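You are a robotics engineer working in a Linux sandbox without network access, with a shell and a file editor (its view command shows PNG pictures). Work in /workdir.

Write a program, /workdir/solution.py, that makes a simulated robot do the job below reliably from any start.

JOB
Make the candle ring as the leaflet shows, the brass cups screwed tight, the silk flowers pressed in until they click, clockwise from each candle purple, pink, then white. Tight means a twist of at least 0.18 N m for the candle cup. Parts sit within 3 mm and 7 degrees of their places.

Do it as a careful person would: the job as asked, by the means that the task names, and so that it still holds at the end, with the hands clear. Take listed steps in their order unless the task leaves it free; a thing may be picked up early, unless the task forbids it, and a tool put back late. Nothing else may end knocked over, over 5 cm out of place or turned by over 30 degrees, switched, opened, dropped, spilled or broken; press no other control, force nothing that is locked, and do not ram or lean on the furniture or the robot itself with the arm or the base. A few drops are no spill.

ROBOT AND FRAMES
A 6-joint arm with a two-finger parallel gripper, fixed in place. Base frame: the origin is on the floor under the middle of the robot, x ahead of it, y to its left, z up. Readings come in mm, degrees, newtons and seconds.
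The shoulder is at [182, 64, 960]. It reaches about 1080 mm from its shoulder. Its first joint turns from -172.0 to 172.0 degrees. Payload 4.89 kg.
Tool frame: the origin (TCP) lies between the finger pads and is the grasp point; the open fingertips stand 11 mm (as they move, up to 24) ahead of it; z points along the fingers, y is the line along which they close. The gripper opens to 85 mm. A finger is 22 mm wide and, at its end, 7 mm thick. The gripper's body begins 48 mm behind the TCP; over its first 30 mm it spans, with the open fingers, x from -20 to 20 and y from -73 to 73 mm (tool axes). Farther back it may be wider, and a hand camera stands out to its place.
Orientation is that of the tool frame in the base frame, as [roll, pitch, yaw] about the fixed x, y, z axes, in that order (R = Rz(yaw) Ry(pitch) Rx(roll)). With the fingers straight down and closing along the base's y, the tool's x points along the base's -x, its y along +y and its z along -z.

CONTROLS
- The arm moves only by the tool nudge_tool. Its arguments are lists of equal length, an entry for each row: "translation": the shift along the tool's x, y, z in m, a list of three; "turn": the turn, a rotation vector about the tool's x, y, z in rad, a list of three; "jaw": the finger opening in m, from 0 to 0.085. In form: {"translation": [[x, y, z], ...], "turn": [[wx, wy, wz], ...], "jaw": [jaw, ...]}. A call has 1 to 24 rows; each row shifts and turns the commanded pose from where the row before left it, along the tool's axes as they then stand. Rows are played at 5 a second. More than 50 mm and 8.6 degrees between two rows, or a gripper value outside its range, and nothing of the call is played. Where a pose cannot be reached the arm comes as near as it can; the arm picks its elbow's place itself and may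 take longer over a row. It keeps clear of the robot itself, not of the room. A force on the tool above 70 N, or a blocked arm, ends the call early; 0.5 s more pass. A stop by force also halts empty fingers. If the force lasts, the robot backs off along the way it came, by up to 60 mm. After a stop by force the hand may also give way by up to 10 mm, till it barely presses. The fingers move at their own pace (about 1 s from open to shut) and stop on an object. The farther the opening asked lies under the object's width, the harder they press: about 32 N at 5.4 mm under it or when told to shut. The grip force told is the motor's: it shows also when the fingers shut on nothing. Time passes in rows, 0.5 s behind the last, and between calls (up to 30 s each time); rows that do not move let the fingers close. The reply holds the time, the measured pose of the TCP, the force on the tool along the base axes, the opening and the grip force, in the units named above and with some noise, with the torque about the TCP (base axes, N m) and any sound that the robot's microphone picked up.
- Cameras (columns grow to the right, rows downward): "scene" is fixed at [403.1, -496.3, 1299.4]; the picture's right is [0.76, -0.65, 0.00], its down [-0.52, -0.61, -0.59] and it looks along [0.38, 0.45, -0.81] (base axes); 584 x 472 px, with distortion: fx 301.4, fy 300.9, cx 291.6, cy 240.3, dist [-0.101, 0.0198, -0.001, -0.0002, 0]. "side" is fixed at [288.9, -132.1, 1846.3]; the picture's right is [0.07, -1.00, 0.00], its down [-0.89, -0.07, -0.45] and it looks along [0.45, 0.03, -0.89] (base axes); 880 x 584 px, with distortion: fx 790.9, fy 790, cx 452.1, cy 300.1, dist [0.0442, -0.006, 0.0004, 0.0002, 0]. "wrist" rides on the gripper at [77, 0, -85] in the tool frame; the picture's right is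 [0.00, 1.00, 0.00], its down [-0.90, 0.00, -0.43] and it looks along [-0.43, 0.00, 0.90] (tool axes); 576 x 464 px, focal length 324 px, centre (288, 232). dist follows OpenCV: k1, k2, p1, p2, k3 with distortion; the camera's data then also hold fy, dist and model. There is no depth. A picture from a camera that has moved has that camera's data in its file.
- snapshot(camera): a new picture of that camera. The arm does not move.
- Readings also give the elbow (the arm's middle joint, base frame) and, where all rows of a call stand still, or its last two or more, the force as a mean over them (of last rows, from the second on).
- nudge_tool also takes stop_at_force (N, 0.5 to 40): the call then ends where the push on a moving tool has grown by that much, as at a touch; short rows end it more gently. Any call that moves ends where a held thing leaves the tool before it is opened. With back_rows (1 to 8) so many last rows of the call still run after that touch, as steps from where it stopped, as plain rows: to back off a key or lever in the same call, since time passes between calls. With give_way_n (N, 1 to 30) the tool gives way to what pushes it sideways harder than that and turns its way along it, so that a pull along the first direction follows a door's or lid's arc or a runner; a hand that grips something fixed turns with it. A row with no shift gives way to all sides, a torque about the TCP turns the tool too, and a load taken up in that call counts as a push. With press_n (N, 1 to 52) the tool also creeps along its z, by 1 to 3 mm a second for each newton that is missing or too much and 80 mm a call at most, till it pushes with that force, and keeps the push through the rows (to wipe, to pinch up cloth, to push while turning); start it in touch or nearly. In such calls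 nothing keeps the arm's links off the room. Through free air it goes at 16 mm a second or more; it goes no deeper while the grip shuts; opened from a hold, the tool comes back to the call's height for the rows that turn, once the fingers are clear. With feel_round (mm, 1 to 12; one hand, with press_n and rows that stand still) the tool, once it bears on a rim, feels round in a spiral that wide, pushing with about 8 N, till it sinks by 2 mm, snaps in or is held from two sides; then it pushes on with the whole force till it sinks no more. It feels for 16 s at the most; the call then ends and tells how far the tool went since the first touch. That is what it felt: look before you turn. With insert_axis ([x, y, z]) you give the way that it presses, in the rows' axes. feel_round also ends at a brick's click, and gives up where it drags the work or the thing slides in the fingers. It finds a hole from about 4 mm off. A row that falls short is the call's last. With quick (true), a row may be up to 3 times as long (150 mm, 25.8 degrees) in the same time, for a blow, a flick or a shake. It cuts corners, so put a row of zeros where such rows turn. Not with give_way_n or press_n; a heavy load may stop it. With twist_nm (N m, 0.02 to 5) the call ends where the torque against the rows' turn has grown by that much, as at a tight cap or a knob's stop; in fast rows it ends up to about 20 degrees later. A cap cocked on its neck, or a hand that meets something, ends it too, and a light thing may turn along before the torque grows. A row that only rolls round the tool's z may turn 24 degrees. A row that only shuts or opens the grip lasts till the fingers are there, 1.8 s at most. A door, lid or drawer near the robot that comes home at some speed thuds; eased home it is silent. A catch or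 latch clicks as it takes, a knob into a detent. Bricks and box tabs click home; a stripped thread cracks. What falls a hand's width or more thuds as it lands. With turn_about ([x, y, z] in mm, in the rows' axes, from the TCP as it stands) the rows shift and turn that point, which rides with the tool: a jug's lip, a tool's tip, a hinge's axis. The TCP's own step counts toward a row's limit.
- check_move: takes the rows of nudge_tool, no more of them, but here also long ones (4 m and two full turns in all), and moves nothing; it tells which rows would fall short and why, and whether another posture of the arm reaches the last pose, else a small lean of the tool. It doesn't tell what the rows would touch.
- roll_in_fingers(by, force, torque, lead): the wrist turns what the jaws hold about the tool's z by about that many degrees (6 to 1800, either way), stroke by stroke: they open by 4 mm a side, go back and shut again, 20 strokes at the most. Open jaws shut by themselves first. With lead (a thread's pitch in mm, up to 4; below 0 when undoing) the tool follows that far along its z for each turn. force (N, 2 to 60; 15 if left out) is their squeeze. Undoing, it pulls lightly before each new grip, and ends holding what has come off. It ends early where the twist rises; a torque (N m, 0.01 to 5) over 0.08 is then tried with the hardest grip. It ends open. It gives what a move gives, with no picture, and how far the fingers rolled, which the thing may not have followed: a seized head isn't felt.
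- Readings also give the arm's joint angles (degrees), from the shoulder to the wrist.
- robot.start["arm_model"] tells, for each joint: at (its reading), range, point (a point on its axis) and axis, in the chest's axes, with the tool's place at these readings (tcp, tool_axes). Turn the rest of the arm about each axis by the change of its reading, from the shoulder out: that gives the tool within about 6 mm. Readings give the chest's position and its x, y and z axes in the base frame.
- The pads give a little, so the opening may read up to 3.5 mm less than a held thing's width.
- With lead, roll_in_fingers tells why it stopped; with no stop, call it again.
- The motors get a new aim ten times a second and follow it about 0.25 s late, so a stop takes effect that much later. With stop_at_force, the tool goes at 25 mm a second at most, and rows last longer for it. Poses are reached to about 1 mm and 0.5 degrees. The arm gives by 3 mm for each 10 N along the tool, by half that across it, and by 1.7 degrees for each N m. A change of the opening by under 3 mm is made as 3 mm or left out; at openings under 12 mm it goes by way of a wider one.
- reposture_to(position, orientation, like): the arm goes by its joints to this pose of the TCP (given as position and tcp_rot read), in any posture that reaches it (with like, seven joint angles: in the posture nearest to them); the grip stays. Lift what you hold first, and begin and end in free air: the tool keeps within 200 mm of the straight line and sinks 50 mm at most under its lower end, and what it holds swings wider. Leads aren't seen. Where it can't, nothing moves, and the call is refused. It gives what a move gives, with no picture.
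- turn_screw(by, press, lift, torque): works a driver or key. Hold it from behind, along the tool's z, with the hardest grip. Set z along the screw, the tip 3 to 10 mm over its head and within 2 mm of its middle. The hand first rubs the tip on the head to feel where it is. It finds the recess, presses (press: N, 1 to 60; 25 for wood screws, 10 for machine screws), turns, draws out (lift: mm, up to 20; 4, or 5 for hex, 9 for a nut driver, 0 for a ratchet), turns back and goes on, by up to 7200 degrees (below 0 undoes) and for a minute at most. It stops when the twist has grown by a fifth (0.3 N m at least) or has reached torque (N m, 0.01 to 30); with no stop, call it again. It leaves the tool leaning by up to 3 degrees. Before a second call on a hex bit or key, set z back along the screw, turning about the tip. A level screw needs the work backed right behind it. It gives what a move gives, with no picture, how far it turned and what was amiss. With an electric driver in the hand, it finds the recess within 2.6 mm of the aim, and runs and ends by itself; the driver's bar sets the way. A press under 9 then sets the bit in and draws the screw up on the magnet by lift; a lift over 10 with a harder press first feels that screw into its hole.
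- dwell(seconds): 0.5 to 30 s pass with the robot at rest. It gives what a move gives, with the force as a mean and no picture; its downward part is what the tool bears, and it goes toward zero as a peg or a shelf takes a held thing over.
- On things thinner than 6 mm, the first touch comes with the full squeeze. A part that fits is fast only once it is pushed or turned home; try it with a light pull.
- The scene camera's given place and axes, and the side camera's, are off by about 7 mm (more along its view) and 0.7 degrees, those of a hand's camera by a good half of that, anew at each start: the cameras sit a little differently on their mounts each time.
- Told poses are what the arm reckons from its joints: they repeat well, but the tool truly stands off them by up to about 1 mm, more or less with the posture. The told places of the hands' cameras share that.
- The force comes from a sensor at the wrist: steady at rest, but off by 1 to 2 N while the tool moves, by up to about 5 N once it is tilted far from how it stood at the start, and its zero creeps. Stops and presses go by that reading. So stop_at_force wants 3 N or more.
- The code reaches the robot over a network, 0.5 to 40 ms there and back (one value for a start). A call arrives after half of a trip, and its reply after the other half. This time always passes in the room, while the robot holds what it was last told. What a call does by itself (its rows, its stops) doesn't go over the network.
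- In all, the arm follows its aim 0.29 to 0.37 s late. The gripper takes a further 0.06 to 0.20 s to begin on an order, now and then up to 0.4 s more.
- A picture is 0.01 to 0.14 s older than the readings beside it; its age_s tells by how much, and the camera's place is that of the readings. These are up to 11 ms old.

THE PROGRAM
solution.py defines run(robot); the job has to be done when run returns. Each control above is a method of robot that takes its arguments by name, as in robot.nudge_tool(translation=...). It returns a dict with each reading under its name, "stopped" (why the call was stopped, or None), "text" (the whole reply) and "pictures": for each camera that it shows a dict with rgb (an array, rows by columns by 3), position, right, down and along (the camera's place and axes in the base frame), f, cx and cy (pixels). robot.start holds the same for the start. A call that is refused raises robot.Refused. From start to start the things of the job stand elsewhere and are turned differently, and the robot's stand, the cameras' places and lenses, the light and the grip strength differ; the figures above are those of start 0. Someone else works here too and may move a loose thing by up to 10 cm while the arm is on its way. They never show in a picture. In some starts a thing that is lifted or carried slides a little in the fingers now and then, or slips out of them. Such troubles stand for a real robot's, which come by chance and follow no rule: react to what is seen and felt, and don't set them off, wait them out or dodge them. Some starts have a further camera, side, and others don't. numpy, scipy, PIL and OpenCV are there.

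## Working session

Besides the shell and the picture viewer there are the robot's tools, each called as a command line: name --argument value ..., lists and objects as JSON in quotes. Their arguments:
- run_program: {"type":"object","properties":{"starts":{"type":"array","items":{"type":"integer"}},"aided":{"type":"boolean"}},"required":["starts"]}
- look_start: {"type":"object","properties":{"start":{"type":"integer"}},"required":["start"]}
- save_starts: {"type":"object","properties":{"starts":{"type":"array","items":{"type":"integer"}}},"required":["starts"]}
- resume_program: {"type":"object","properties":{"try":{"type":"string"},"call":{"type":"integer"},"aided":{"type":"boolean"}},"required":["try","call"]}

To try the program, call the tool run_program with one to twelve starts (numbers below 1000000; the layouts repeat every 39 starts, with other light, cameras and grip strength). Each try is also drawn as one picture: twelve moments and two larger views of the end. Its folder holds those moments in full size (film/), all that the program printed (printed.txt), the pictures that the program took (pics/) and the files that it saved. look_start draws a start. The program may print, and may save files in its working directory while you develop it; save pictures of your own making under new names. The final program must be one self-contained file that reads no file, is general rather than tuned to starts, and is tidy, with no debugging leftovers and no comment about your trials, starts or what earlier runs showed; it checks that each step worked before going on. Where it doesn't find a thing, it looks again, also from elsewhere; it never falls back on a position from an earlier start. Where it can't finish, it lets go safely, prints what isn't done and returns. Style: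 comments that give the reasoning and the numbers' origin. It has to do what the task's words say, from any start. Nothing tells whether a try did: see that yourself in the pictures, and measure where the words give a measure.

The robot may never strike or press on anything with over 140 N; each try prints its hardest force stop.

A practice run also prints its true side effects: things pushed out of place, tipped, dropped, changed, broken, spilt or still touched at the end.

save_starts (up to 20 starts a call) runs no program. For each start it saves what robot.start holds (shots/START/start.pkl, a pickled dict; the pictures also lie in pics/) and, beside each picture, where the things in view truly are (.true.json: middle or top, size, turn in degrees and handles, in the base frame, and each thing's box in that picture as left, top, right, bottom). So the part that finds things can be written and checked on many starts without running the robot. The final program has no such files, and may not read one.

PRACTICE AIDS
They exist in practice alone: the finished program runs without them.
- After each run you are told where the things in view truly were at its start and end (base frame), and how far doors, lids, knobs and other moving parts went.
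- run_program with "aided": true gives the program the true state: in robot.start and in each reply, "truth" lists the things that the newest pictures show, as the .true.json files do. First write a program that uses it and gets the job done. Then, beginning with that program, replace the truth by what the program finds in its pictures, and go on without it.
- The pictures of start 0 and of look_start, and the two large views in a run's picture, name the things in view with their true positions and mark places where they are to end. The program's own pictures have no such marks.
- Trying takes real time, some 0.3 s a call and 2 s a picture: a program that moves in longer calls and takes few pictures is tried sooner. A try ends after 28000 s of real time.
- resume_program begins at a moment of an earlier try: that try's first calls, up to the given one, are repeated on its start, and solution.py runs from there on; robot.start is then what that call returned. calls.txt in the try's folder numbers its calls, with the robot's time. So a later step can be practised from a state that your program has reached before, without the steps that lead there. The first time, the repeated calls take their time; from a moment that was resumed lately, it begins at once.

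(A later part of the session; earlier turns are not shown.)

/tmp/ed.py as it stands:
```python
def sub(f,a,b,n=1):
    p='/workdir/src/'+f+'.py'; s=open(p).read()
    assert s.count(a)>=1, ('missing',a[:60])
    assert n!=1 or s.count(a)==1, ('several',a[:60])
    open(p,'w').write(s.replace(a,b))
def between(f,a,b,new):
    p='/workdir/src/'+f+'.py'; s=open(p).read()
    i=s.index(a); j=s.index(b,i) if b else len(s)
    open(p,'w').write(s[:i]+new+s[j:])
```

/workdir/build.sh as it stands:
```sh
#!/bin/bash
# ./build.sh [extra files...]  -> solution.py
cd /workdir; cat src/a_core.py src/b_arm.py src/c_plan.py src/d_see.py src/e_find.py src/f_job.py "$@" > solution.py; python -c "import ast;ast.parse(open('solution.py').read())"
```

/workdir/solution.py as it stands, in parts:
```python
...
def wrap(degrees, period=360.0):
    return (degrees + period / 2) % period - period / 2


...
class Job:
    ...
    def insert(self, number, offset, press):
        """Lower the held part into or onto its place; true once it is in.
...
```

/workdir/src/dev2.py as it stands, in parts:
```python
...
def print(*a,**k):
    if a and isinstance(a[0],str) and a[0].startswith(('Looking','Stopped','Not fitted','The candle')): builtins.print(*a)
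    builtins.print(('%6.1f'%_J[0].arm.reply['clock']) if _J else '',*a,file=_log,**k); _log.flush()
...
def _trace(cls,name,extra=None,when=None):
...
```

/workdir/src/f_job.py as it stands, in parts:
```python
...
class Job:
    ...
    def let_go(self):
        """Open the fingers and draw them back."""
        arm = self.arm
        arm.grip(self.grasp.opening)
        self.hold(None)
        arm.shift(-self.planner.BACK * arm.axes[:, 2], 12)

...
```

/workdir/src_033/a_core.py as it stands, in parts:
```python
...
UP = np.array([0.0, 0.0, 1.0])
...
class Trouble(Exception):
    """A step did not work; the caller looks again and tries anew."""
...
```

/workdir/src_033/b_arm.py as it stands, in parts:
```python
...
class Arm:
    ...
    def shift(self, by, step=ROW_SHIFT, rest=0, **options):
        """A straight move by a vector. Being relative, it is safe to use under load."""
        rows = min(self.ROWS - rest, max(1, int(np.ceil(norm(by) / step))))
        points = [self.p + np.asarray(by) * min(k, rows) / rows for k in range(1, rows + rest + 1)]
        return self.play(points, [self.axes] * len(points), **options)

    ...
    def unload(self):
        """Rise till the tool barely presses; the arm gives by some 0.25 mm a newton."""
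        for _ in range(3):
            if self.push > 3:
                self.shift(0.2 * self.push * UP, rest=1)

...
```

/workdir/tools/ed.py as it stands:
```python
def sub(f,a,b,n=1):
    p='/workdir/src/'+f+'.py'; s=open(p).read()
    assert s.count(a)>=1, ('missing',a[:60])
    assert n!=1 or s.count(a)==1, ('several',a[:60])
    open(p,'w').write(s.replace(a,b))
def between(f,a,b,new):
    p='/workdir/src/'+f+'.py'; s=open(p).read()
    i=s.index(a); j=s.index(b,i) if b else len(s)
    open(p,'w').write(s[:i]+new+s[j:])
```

run_program --starts '[1016]' --aided true

```text
start 1016: the program ran to its end; ended at 716 s after 378 calls; force stops 0; side effects: none; picture: runs/044_start1016/film.png
truly, at the start (base frame, mm): moss ring middle [594.0, -99.0, 761.0], turned -89.0 degrees; leaf collar middle [581.0, 403.0, 746.0], turned -173.0 degrees; dinner candle middle [633.0, 282.0, 811.0], turned -88.0 degrees; leaf collar middle [725.0, 206.0, 746.0], turned -3.0 degrees; dinner candle middle [636.0, 202.0, 811.0], turned -88.0 degrees; leaf collar middle [489.0, 248.0, 746.0], turned -2.0 degrees; dinner candle middle [639.0, 122.0, 811.0], turned -88.0 degrees; candle cup middle [693.0, 415.0, 754.0], turned -99.0 degrees; candle cup middle [529.0, 175.0, 754.0], turned -3.0 degrees; candle cup middle [493.0, 346.0, 754.0], turned -28.0 degrees; silk chrysanthemum middle [458.0, -322.0, 767.0], turned -88.0 degrees; silk chrysanthemum middle [469.0, -603.0, 761.0], turned 39.0 degrees; silk chrysanthemum middle [580.0, -611.0, 761.0], turned -103.0 degrees; silk rose middle [461.0, -405.0, 777.0], turned -88.0 degrees; silk rose middle [694.0, -565.0, 771.0], turned -119.0 degrees; silk rose middle [750.0, -374.0, 771.0], turned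 125.0 degrees
truly, at the end (base frame, mm): moss ring middle [596.0, -98.0, 761.0], turned -89.0 degrees; leaf collar middle [581.0, 403.0, 746.0], turned -173.0 degrees; dinner candle middle [633.0, 282.0, 811.0], turned -88.0 degrees; leaf collar middle [725.0, 206.0, 746.0], turned -3.0 degrees; dinner candle middle [636.0, 202.0, 811.0], turned -88.0 degrees; leaf collar middle [489.0, 248.0, 746.0], turned -2.0 degrees; dinner candle middle [639.0, 122.0, 811.0], turned -88.0 degrees; candle cup middle [693.0, 415.0, 754.0], turned -99.0 degrees; candle cup middle [529.0, 175.0, 754.0], turned -3.0 degrees; candle cup middle [493.0, 346.0, 754.0], turned -28.0 degrees; silk chrysanthemum middle [592.0, 17.0, 785.0], turned -19.0 degrees; silk chrysanthemum middle [696.0, -153.0, 785.0], turned -83.0 degrees; silk chrysanthemum middle [497.0, -158.0, 785.0], turned 179.0 degrees; silk rose middle [654.0, -198.0, 795.0], turned -119.0 degrees; silk rose middle [652.0, 2.0, 795.0], turned -46.0 degrees; silk rose middle [478.0, -100.0, 795.0], turned 130.0 degrees
The candle test is over
```

```bash
cd /workdir && grep -c "fast in the ring" runs/044_start1016/log.txt; grep -E "ASKEW|lift.*False|Looking" runs/044_start1016/log.txt | cut -c1-80; grep -n -A12 "def take_up" src/f_job.py
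cat > /tmp/cfg.py <<'EOF'
DROP=set(); CHANCE=0.0; MOST=1; ROWS=28; SEED=0; STOP='candle'; FLIP=False; SKIP={'collar','cup'}
_ins=Job.insert; _seen=set()
def _ins4(self,number,offset,press):
    r=_ins(self,number,offset,press)
    if r and number in (6,9,11) and number not in _seen:
        _seen.add(number); print('LOST after click')
        self.arm.unload(); self.let_go(); self.arm.shift(40*UP)
        raise Trouble('forced loss after the click')
    return r
Job.insert=_ins4
_trace(Arm,'shift',_arm,when=lambda a,by,*x,**k:k.get('rest')==2)
EOF
./build.sh src/dev2.py src/dev3.py /tmp/cfg.py
```

```text
0
 129.4 ASKEW deaf
 161.1 lift (46.00) -> False  
 192.4 ASKEW 8.8
 258.1 ASKEW 7.8
 360.7 ASKEW 8.8
 418.7 ASKEW 8.7
 508.7 ASKEW deaf
 547.5 lift (46.00) -> False  
 580.1 ASKEW 8.2
 638.1 ASKEW 7.9
 691.2 ASKEW 8.2
201:    def take_up(self):
202-        """Lift the held part clear, or leave it if it is fast in the ring."""
203-        if self.lift(self.planner.LIFT):
204-            return
205-        (kind, number), foot = self.todo[0], self.carried().foot
206-        self.let_go()
207-        if kind in FLOWERS and norm(foot - self.ring.seated(kind, number).foot) < 20:
208-            # Only its catch holds a flower in its socket, so that step is done after all.
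209-            self.ring.fitted[number].append(kind)
210-            self.todo.pop(0)
211-        raise Trouble("the %s is fast in the ring" % kind)
212-
213-    def let_go(self):
```

run_program --starts '[1016,1033]' --aided true

```text
start 1016: the program ran to its end; ended at 917 s after 508 calls; force stops 0; side effects: none; picture: runs/045_start1016/film.png
truly, at the start (base frame, mm): moss ring middle [594.0, -99.0, 761.0], turned -89.0 degrees; leaf collar middle [581.0, 403.0, 746.0], turned -173.0 degrees; dinner candle middle [633.0, 282.0, 811.0], turned -88.0 degrees; leaf collar middle [725.0, 206.0, 746.0], turned -3.0 degrees; dinner candle middle [636.0, 202.0, 811.0], turned -88.0 degrees; leaf collar middle [489.0, 248.0, 746.0], turned -2.0 degrees; dinner candle middle [639.0, 122.0, 811.0], turned -88.0 degrees; candle cup middle [693.0, 415.0, 754.0], turned -99.0 degrees; candle cup middle [529.0, 175.0, 754.0], turned -3.0 degrees; candle cup middle [493.0, 346.0, 754.0], turned -28.0 degrees; silk chrysanthemum middle [458.0, -322.0, 767.0], turned -88.0 degrees; silk chrysanthemum middle [469.0, -603.0, 761.0], turned 39.0 degrees; silk chrysanthemum middle [580.0, -611.0, 761.0], turned -103.0 degrees; silk rose middle [461.0, -405.0, 777.0], turned -88.0 degrees; silk rose middle [694.0, -565.0, 771.0], turned -119.0 degrees; silk rose middle [750.0, -374.0, 771.0], turned 125.0 degrees
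truly, at the end (base frame, mm): moss ring middle [593.0, -105.0, 761.0], turned -88.0 degrees; leaf collar middle [581.0, 403.0, 746.0], turned -173.0 degrees; dinner candle middle [633.0, 282.0, 811.0], turned -88.0 degrees; leaf collar middle [725.0, 206.0, 746.0], turned -3.0 degrees; dinner candle middle [636.0, 202.0, 811.0], turned -88.0 degrees; leaf collar middle [489.0, 248.0, 746.0], turned -2.0 degrees; dinner candle middle [639.0, 122.0, 811.0], turned -88.0 degrees; candle cup middle [693.0, 415.0, 754.0], turned -99.0 degrees; candle cup middle [529.0, 175.0, 754.0], turned -3.0 degrees; candle cup middle [493.0, 346.0, 754.0], turned -28.0 degrees; silk chrysanthemum middle [588.0, 11.0, 785.0], turned -30.0 degrees; silk chrysanthemum middle [693.0, -159.0, 785.0], turned -77.0 degrees; silk chrysanthemum middle [493.0, -166.0, 785.0], turned 124.0 degrees; silk rose middle [653.0, -202.0, 795.0], turned -24.0 degrees; silk rose middle [647.0, -4.0, 795.0], turned -66.0 degrees; silk rose middle [475.0, -107.0, 795.0], turned 72.0 degrees
Looking again: forced loss after the click.
Looking again: the pink is fast in the ring.
Looking again: forced loss after the click.
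Looking again: the purple is fast in the ring.
Looking again: forced loss after the click.
Looking again: the white is fast in the ring.
The candle test is over

start 1033: the program ran to its end; ended at 969 s after 522 calls; force stops 0; side effects: none; picture: runs/045_start1033/film.png
truly, at the start (base frame, mm): moss ring middle [704.0, 0.0, 761.0], turned -90.0 degrees; leaf collar middle [638.0, 210.0, 746.0], turned -96.0 degrees; dinner candle middle [740.0, 408.0, 811.0], turned -93.0 degrees; leaf collar middle [562.0, 334.0, 746.0], turned -78.0 degrees; dinner candle middle [735.0, 328.0, 811.0], turned -93.0 degrees; leaf collar middle [600.0, 462.0, 746.0], turned 158.0 degrees; dinner candle middle [731.0, 248.0, 811.0], turned -93.0 degrees; candle cup middle [647.0, 356.0, 754.0], turned -178.0 degrees; candle cup middle [816.0, 251.0, 754.0], turned -67.0 degrees; candle cup middle [844.0, 374.0, 754.0], turned -177.0 degrees; silk chrysanthemum middle [869.0, -220.0, 761.0], turned -146.0 degrees; silk chrysanthemum middle [652.0, -290.0, 767.0], turned -92.0 degrees; silk chrysanthemum middle [731.0, -375.0, 767.0], turned -92.0 degrees; silk rose middle [570.0, -289.0, 777.0], turned -92.0 degrees; silk rose middle [699.0, -500.0, 771.0], turned -25.0 degrees; silk rose middle [882.0, -334.0, 771.0], turned 5.0 degrees
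truly, at the end (base frame, mm): moss ring middle [700.0, 2.0, 761.0], turned -90.0 degrees; leaf collar middle [638.0, 210.0, 746.0], turned -96.0 degrees; dinner candle middle [740.0, 408.0, 811.0], turned -93.0 degrees; leaf collar middle [562.0, 334.0, 746.0], turned -78.0 degrees; dinner candle middle [735.0, 328.0, 811.0], turned -93.0 degrees; leaf collar middle [600.0, 462.0, 746.0], turned 158.0 degrees; dinner candle middle [731.0, 248.0, 811.0], turned -93.0 degrees; candle cup middle [647.0, 356.0, 754.0], turned -178.0 degrees; candle cup middle [816.0, 251.0, 754.0], turned -67.0 degrees; candle cup middle [844.0, 374.0, 754.0], turned -177.0 degrees; silk chrysanthemum middle [799.0, -57.0, 785.0], turned -165.0 degrees; silk chrysanthemum middle [598.0, -56.0, 785.0], turned 74.0 degrees; silk chrysanthemum middle [700.0, 117.0, 785.0], turned -93.0 degrees; silk rose middle [757.0, -97.0, 795.0], turned -19.0 degrees; silk rose middle [585.0, 2.0, 795.0], turned -49.0 degrees; silk rose middle [757.0, 102.0, 795.0], turned 14.0 degrees
Looking again: forced loss after the click.
Looking again: the pink is fast in the ring.
Looking again: forced loss after the click.
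Looking again: the purple is fast in the ring.
Looking again: forced loss after the click.
Looking again: the white is fast in the ring.
The candle test is over
```

```bash
cd /workdir && ./build.sh && rm -rf src_046 && cp -r src src_046; wc -l solution.py; awk 'length>110' solution.py | wc -l; grep -n -i -E "start [0-9]|trial|debug|TODO\b|pickle|open\(|truth|earlier run|practice|/tmp" solution.py | grep -v "self.todo\|job.todo"; python - <<'EOF'
import ast,re,collections
s=open('/workdir/solution.py').read(); t=ast.parse(s)
names=[n.name for n in ast.walk(t) if isinstance(n,(ast.FunctionDef,ast.ClassDef))]
for n in ast.walk(t):
    if isinstance(n,ast.Assign):
        for x in n.targets:
            for y in ast.walk(x):
                if isinstance(y,ast.Name) and y.id.isupper(): names.append(y.id)
    if isinstance(n,(ast.Import,ast.ImportFrom)): names+= [a.asname or a.name for a in n.names]
print([n for n in set(names) if len(re.findall(r'\b%s\b'%n,s))<2])
EOF
sed -n 1,60p solution.py; grep -n "print(" solution.py
```

```text
2149 solution.py
0
['wrap']
"""Builds the candle ring: collars, cups, pink, purple and white flowers, candles.

Everything is found with the wrist camera, which is first calibrated on the ring.
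Lengths are in mm, angles in degrees, forces in N, all in the robot's base frame.
The parts' sizes were measured from pictures and with the gripper.
"""
from collections import namedtuple
from copy import copy
from functools import cached_property
from itertools import combinations

import cv2
import numpy as np
from scipy.optimize import least_squares
from scipy.spatial.transform import Rotation

UP = np.array([0.0, 0.0, 1.0])
FINGERS_DOWN = np.diag([-1.0, 1.0, -1.0])
OPEN = 85.0

# The ring has twelve places, 30 degrees apart; every fourth one is a stud.
# Heights count from the bench top.
RING_RADIUS = 115.0
RING_HALF_WIDTH = 42.0
MOSS_TOP = 22.0
SOCKET_TOP = 38.0
STUD_TOP = 42.0
BOARD_TOP = 20.0
STAND_TOP = 32.0
PEG_LENGTH = 14.0


class Trouble(Exception):
    """A step did not work; the caller looks again and tries anew."""


# ---------------------------------------------------------------- geometry

def norm(v):
    return np.linalg.norm(v, axis=-1)


def unit(v):
    v = np.asarray(v, float)
    return v / np.maximum(norm(v), 1e-9)[..., None]


def turn(axis, degrees):
    """Rotation matrix (or matrices) about an axis."""
    return Rotation.from_rotvec(unit(axis) * np.radians(degrees)[..., None]).as_matrix()


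def heading(degrees):
    a = np.radians(degrees)
    return np.stack([np.cos(a), np.sin(a), np.zeros_like(a)], -1)


def bearing(v):
    v = np.asarray(v)
    return np.degrees(np.arctan2(v[..., 1], v[..., 0]))
2120:                print("Looking again: %s." % trouble)
2144:        print("Stopped: %s." % trouble)
2147:        print("Not fitted: " + ", ".join("%s at place %d" % step for step in job.todo))
2149:        print("The candle ring is complete.")
```

```bash
cd /workdir && grep -n -B2 -A5 "def wrap" src/a_core.py; grep -n "wrap" src/*.py | grep -v "^src/\(x\|e[0-9]\|lib0\|dev\)" ; grep -n "#" solution.py | sed 's/^\([0-9]*\):[^#]*#/\1 #/' | grep -v -- "-----" | cut -c1-125
```

```text
65-
66-
67:def wrap(degrees, period=360.0):
68-    return (degrees + period / 2) % period - period / 2
69-
70-
71-def tool_axes(yaw, lean=0.0):
72-    """Fingers closing level and leaning towards the heading `yaw`.
src/a_core.py:67:def wrap(degrees, period=360.0):
21 # The ring has twelve places, 30 degrees apart; every fourth one is a stud.
22 # Heights count from the bench top.
105 # Stay off the joints' ends, the stretched elbow, the wrist's singular poses,
106 # and the folds at which the robot takes the hand to meet the arm.
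159 # The forearm's end is the thickest: it reaches some 63 mm past the joint's axis.
186 # the least x known to lie over the bench
187 # x, y, radius, top, radius of the circle it is swept round
188 # centre, yaw, half sizes, top
189 # convex solids, as rows of outward normal and offset
236 # just inside the limits of a call
242 # balls in the tool frame that cover the held part
358 # what slips out must not fall to the floor
367 # the lower a part is carried, the less it bounces if it slips
403 # at half speed, what slips out is not flung along the bench
421 # Every part is round about its axis, and made of convex pieces: each a material
422 # and a list of (height over the foot, radius).
438 # Height of a flower head's widest ring, where the fingers take it.
441 # Height at which fingers 22 mm wide can take a flower's stem and stay under its head.
443 # A peg's tip blurs into the background, so a low view puts it this much too far off.
446 # Where a part's foot first meets its place, and where it ends, over the bench.
450 # How far a part reaches down into its wooden holder.
452 # The tilts, other than upright, at which a part can come to rest; a flower lies on its peg
453 # and the rim of its head, on the side of its head, or on its top.
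456 # Let go on its edge at this tilt, a collar falls upright and a flat-headed flower onto its peg.
458 # The heights and the radius of the patches of colour that give a loose part away.
462 # The least share of a part that a picture has to match: about half of the usual.
473 # between two leaves of a collar that lies upside down
602 # At a slant, so that the camera sees the peg under the head.
607 # Straight, since the wrist has to screw it on.
628 # Upside down, its hub is flush with the leaves: only the fingers' corners reach it,
629 # through two gaps. Upright fingers nest between the leaves' tips, 65 mm apart.
637 # The stem is easier to get at than a head that rests on the bench. Fingers that come
638 # along it have to go deeper to reach the shoulder over the peg.
647 # It is 36 long, and its two rims' radii add up to 24.
665 # a tool pose and its clearance
672 # the hand comes in from this far back along its fingers
673 # and takes a part straight up by this much
674 # more clearance than this earns little
708 # Among roomy poses prefer level fingers, an upright hand and little wrist travel.
723 # A grasp farther down the list has to be clearly roomier.
750 # too unsure a hold to stand a part up
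803 # the fingers may close there next, so nothing may be between them
939 # Petals show both ridges and creases, which a shadow or an edge does not.
947 # Pink and purple part at a hue of about 0; in deep shade both look warmer.
949 # Wax is the brightest thing here, and loses its tint where it is overexposed.
961 # Dark petals lose their outermost pixel to the bright bench.
1014 # Lay both edges on a level 1 m under the camera; the known size then gives the true one.
1027 # the height at which a socket's hole looks darkest
1075 # Then try all turns, and shifts of up to 16 mm, for the right look of all twelve places.
1171 # Holes are read to 0.3 px, and a far miss counts little, for it is no hole.
1172 # The mount is told to some 4 mm and 0.4 degrees.
1176 # With the told mount each picture puts the ring elsewhere. After a first fit they
1177 # agree, and the holes are read again where they are then expected.
1236 # a stem is small but tells which way its flower points
1242 # Things that may stand in front of the part count little against it.
1245 # the two are too alike to screen each other
1246 # Layer 0 is empty; each material then has one layer for its band and one for its inside.
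1321 # Two circles inside the hole in the hub's face, and three on the face itself.
1335 # Leaves cover some 60 % of the dish.
1342 # Seen edge-on, any green streak would match.
1375 # spots where a closer look did not bear out a find
1376 # spots where there was no room to take a part
1377 # Points known to lie over the bench.
1400 # Felt with a fingertip: the moss, and the leaves that slope off it on both sides.
1410 # What lies beyond the work is not mapped: keep low things and walls at bay there.
1426 # The ring's middle has to stay bare: held parts are measured against it.
1455 # a dropped one may stand beside the holes
1461 # A cup's two ends look alike until it is well centred, so try it both ways round.
1468 # Seen from its head, a lying flower is much like a standing one.
1472 # It may lean on something; close pictures from two sides can tell.
1563 # On one level alone a block's sides would pass for more of its top.
1607 # The print stops some 20 mm short of the sheet's edges.
1622 # Beyond this the arm does not reach.
1629 # something may hide it in one picture
1647 # The leaflet's steps in order: a kind of part, and how many places clockwise from a stud it goes.
1660 # the part in the fingers, in the tool frame
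1662 # the line, in the tool frame, along which its foot is well known
1720 # most of it is bench and wall
1730 # the candles stand 135 high
1766 # Two pictures do if both match well, but a leaning collar may be edge-on in one.
1787 # The pads give, and a ragged head is not equally wide all round.
1800 # A last look: somebody may have moved the part meanwhile.
1812 # there is little to hold, so go down till the fingers touch
1821 # the fingers centre what they take
1834 # raised at one side, the ring pulls with some 8 N
1837 # A part that is only wedged askew rights itself when it is let go.
1850 # Only its catch holds a flower in its socket, so that step is done after all.
1906 # The easiest goes first, as each one taken makes room for the others; but before
1907 # it one that has fallen on the ring and is in the way, and last one that is cornered.
1954 # A swing of 2 degrees has to win 20 pixels; a cup or candle swings even less.
1965 # Seen in a frame on the hub's top, the hole is a dot on a level face.
2011 # A peg beside its socket sinks just as deep, so only the click counts. A peg
2012 # that is 6 degrees askew jams short of it, and more force would only wedge it.
2017 # A cup sinks 4 mm onto its stud before the thread begins.
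2023 # What stays fast against a pull is in as well.
2030 # on its thread it must not be taken for a load and carried off
2033 # the open hand has worked its way up the cup
2036 # 0.25 N m leaves a margin over the 0.18 asked for.
2042 # it has bound long before the thread's end, so it sits cocked
2075 # It has slid in the fingers, or has missed once.
2078 # A flower clicks under 18 N; after a miss a stiffer one is allowed for.
2130 # What is not screwed or clicked in could have been knocked out since.
```

```bash
cd /workdir && python - <<'EOF'
import sys; sys.path.insert(0,'tools')
from ed import *
sub('a_core','''def wrap(degrees, period=360.0):
    return (degrees + period / 2) % period - period / 2


''','')
EOF
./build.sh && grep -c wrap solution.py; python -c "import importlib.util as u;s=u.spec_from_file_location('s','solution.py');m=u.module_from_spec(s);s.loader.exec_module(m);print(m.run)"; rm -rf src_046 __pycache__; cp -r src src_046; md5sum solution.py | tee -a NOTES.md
```

```text
0
<function run at 0x7f21c2de05e0>
660bec95159dd65b6e392f2e383dee27  solution.py
```

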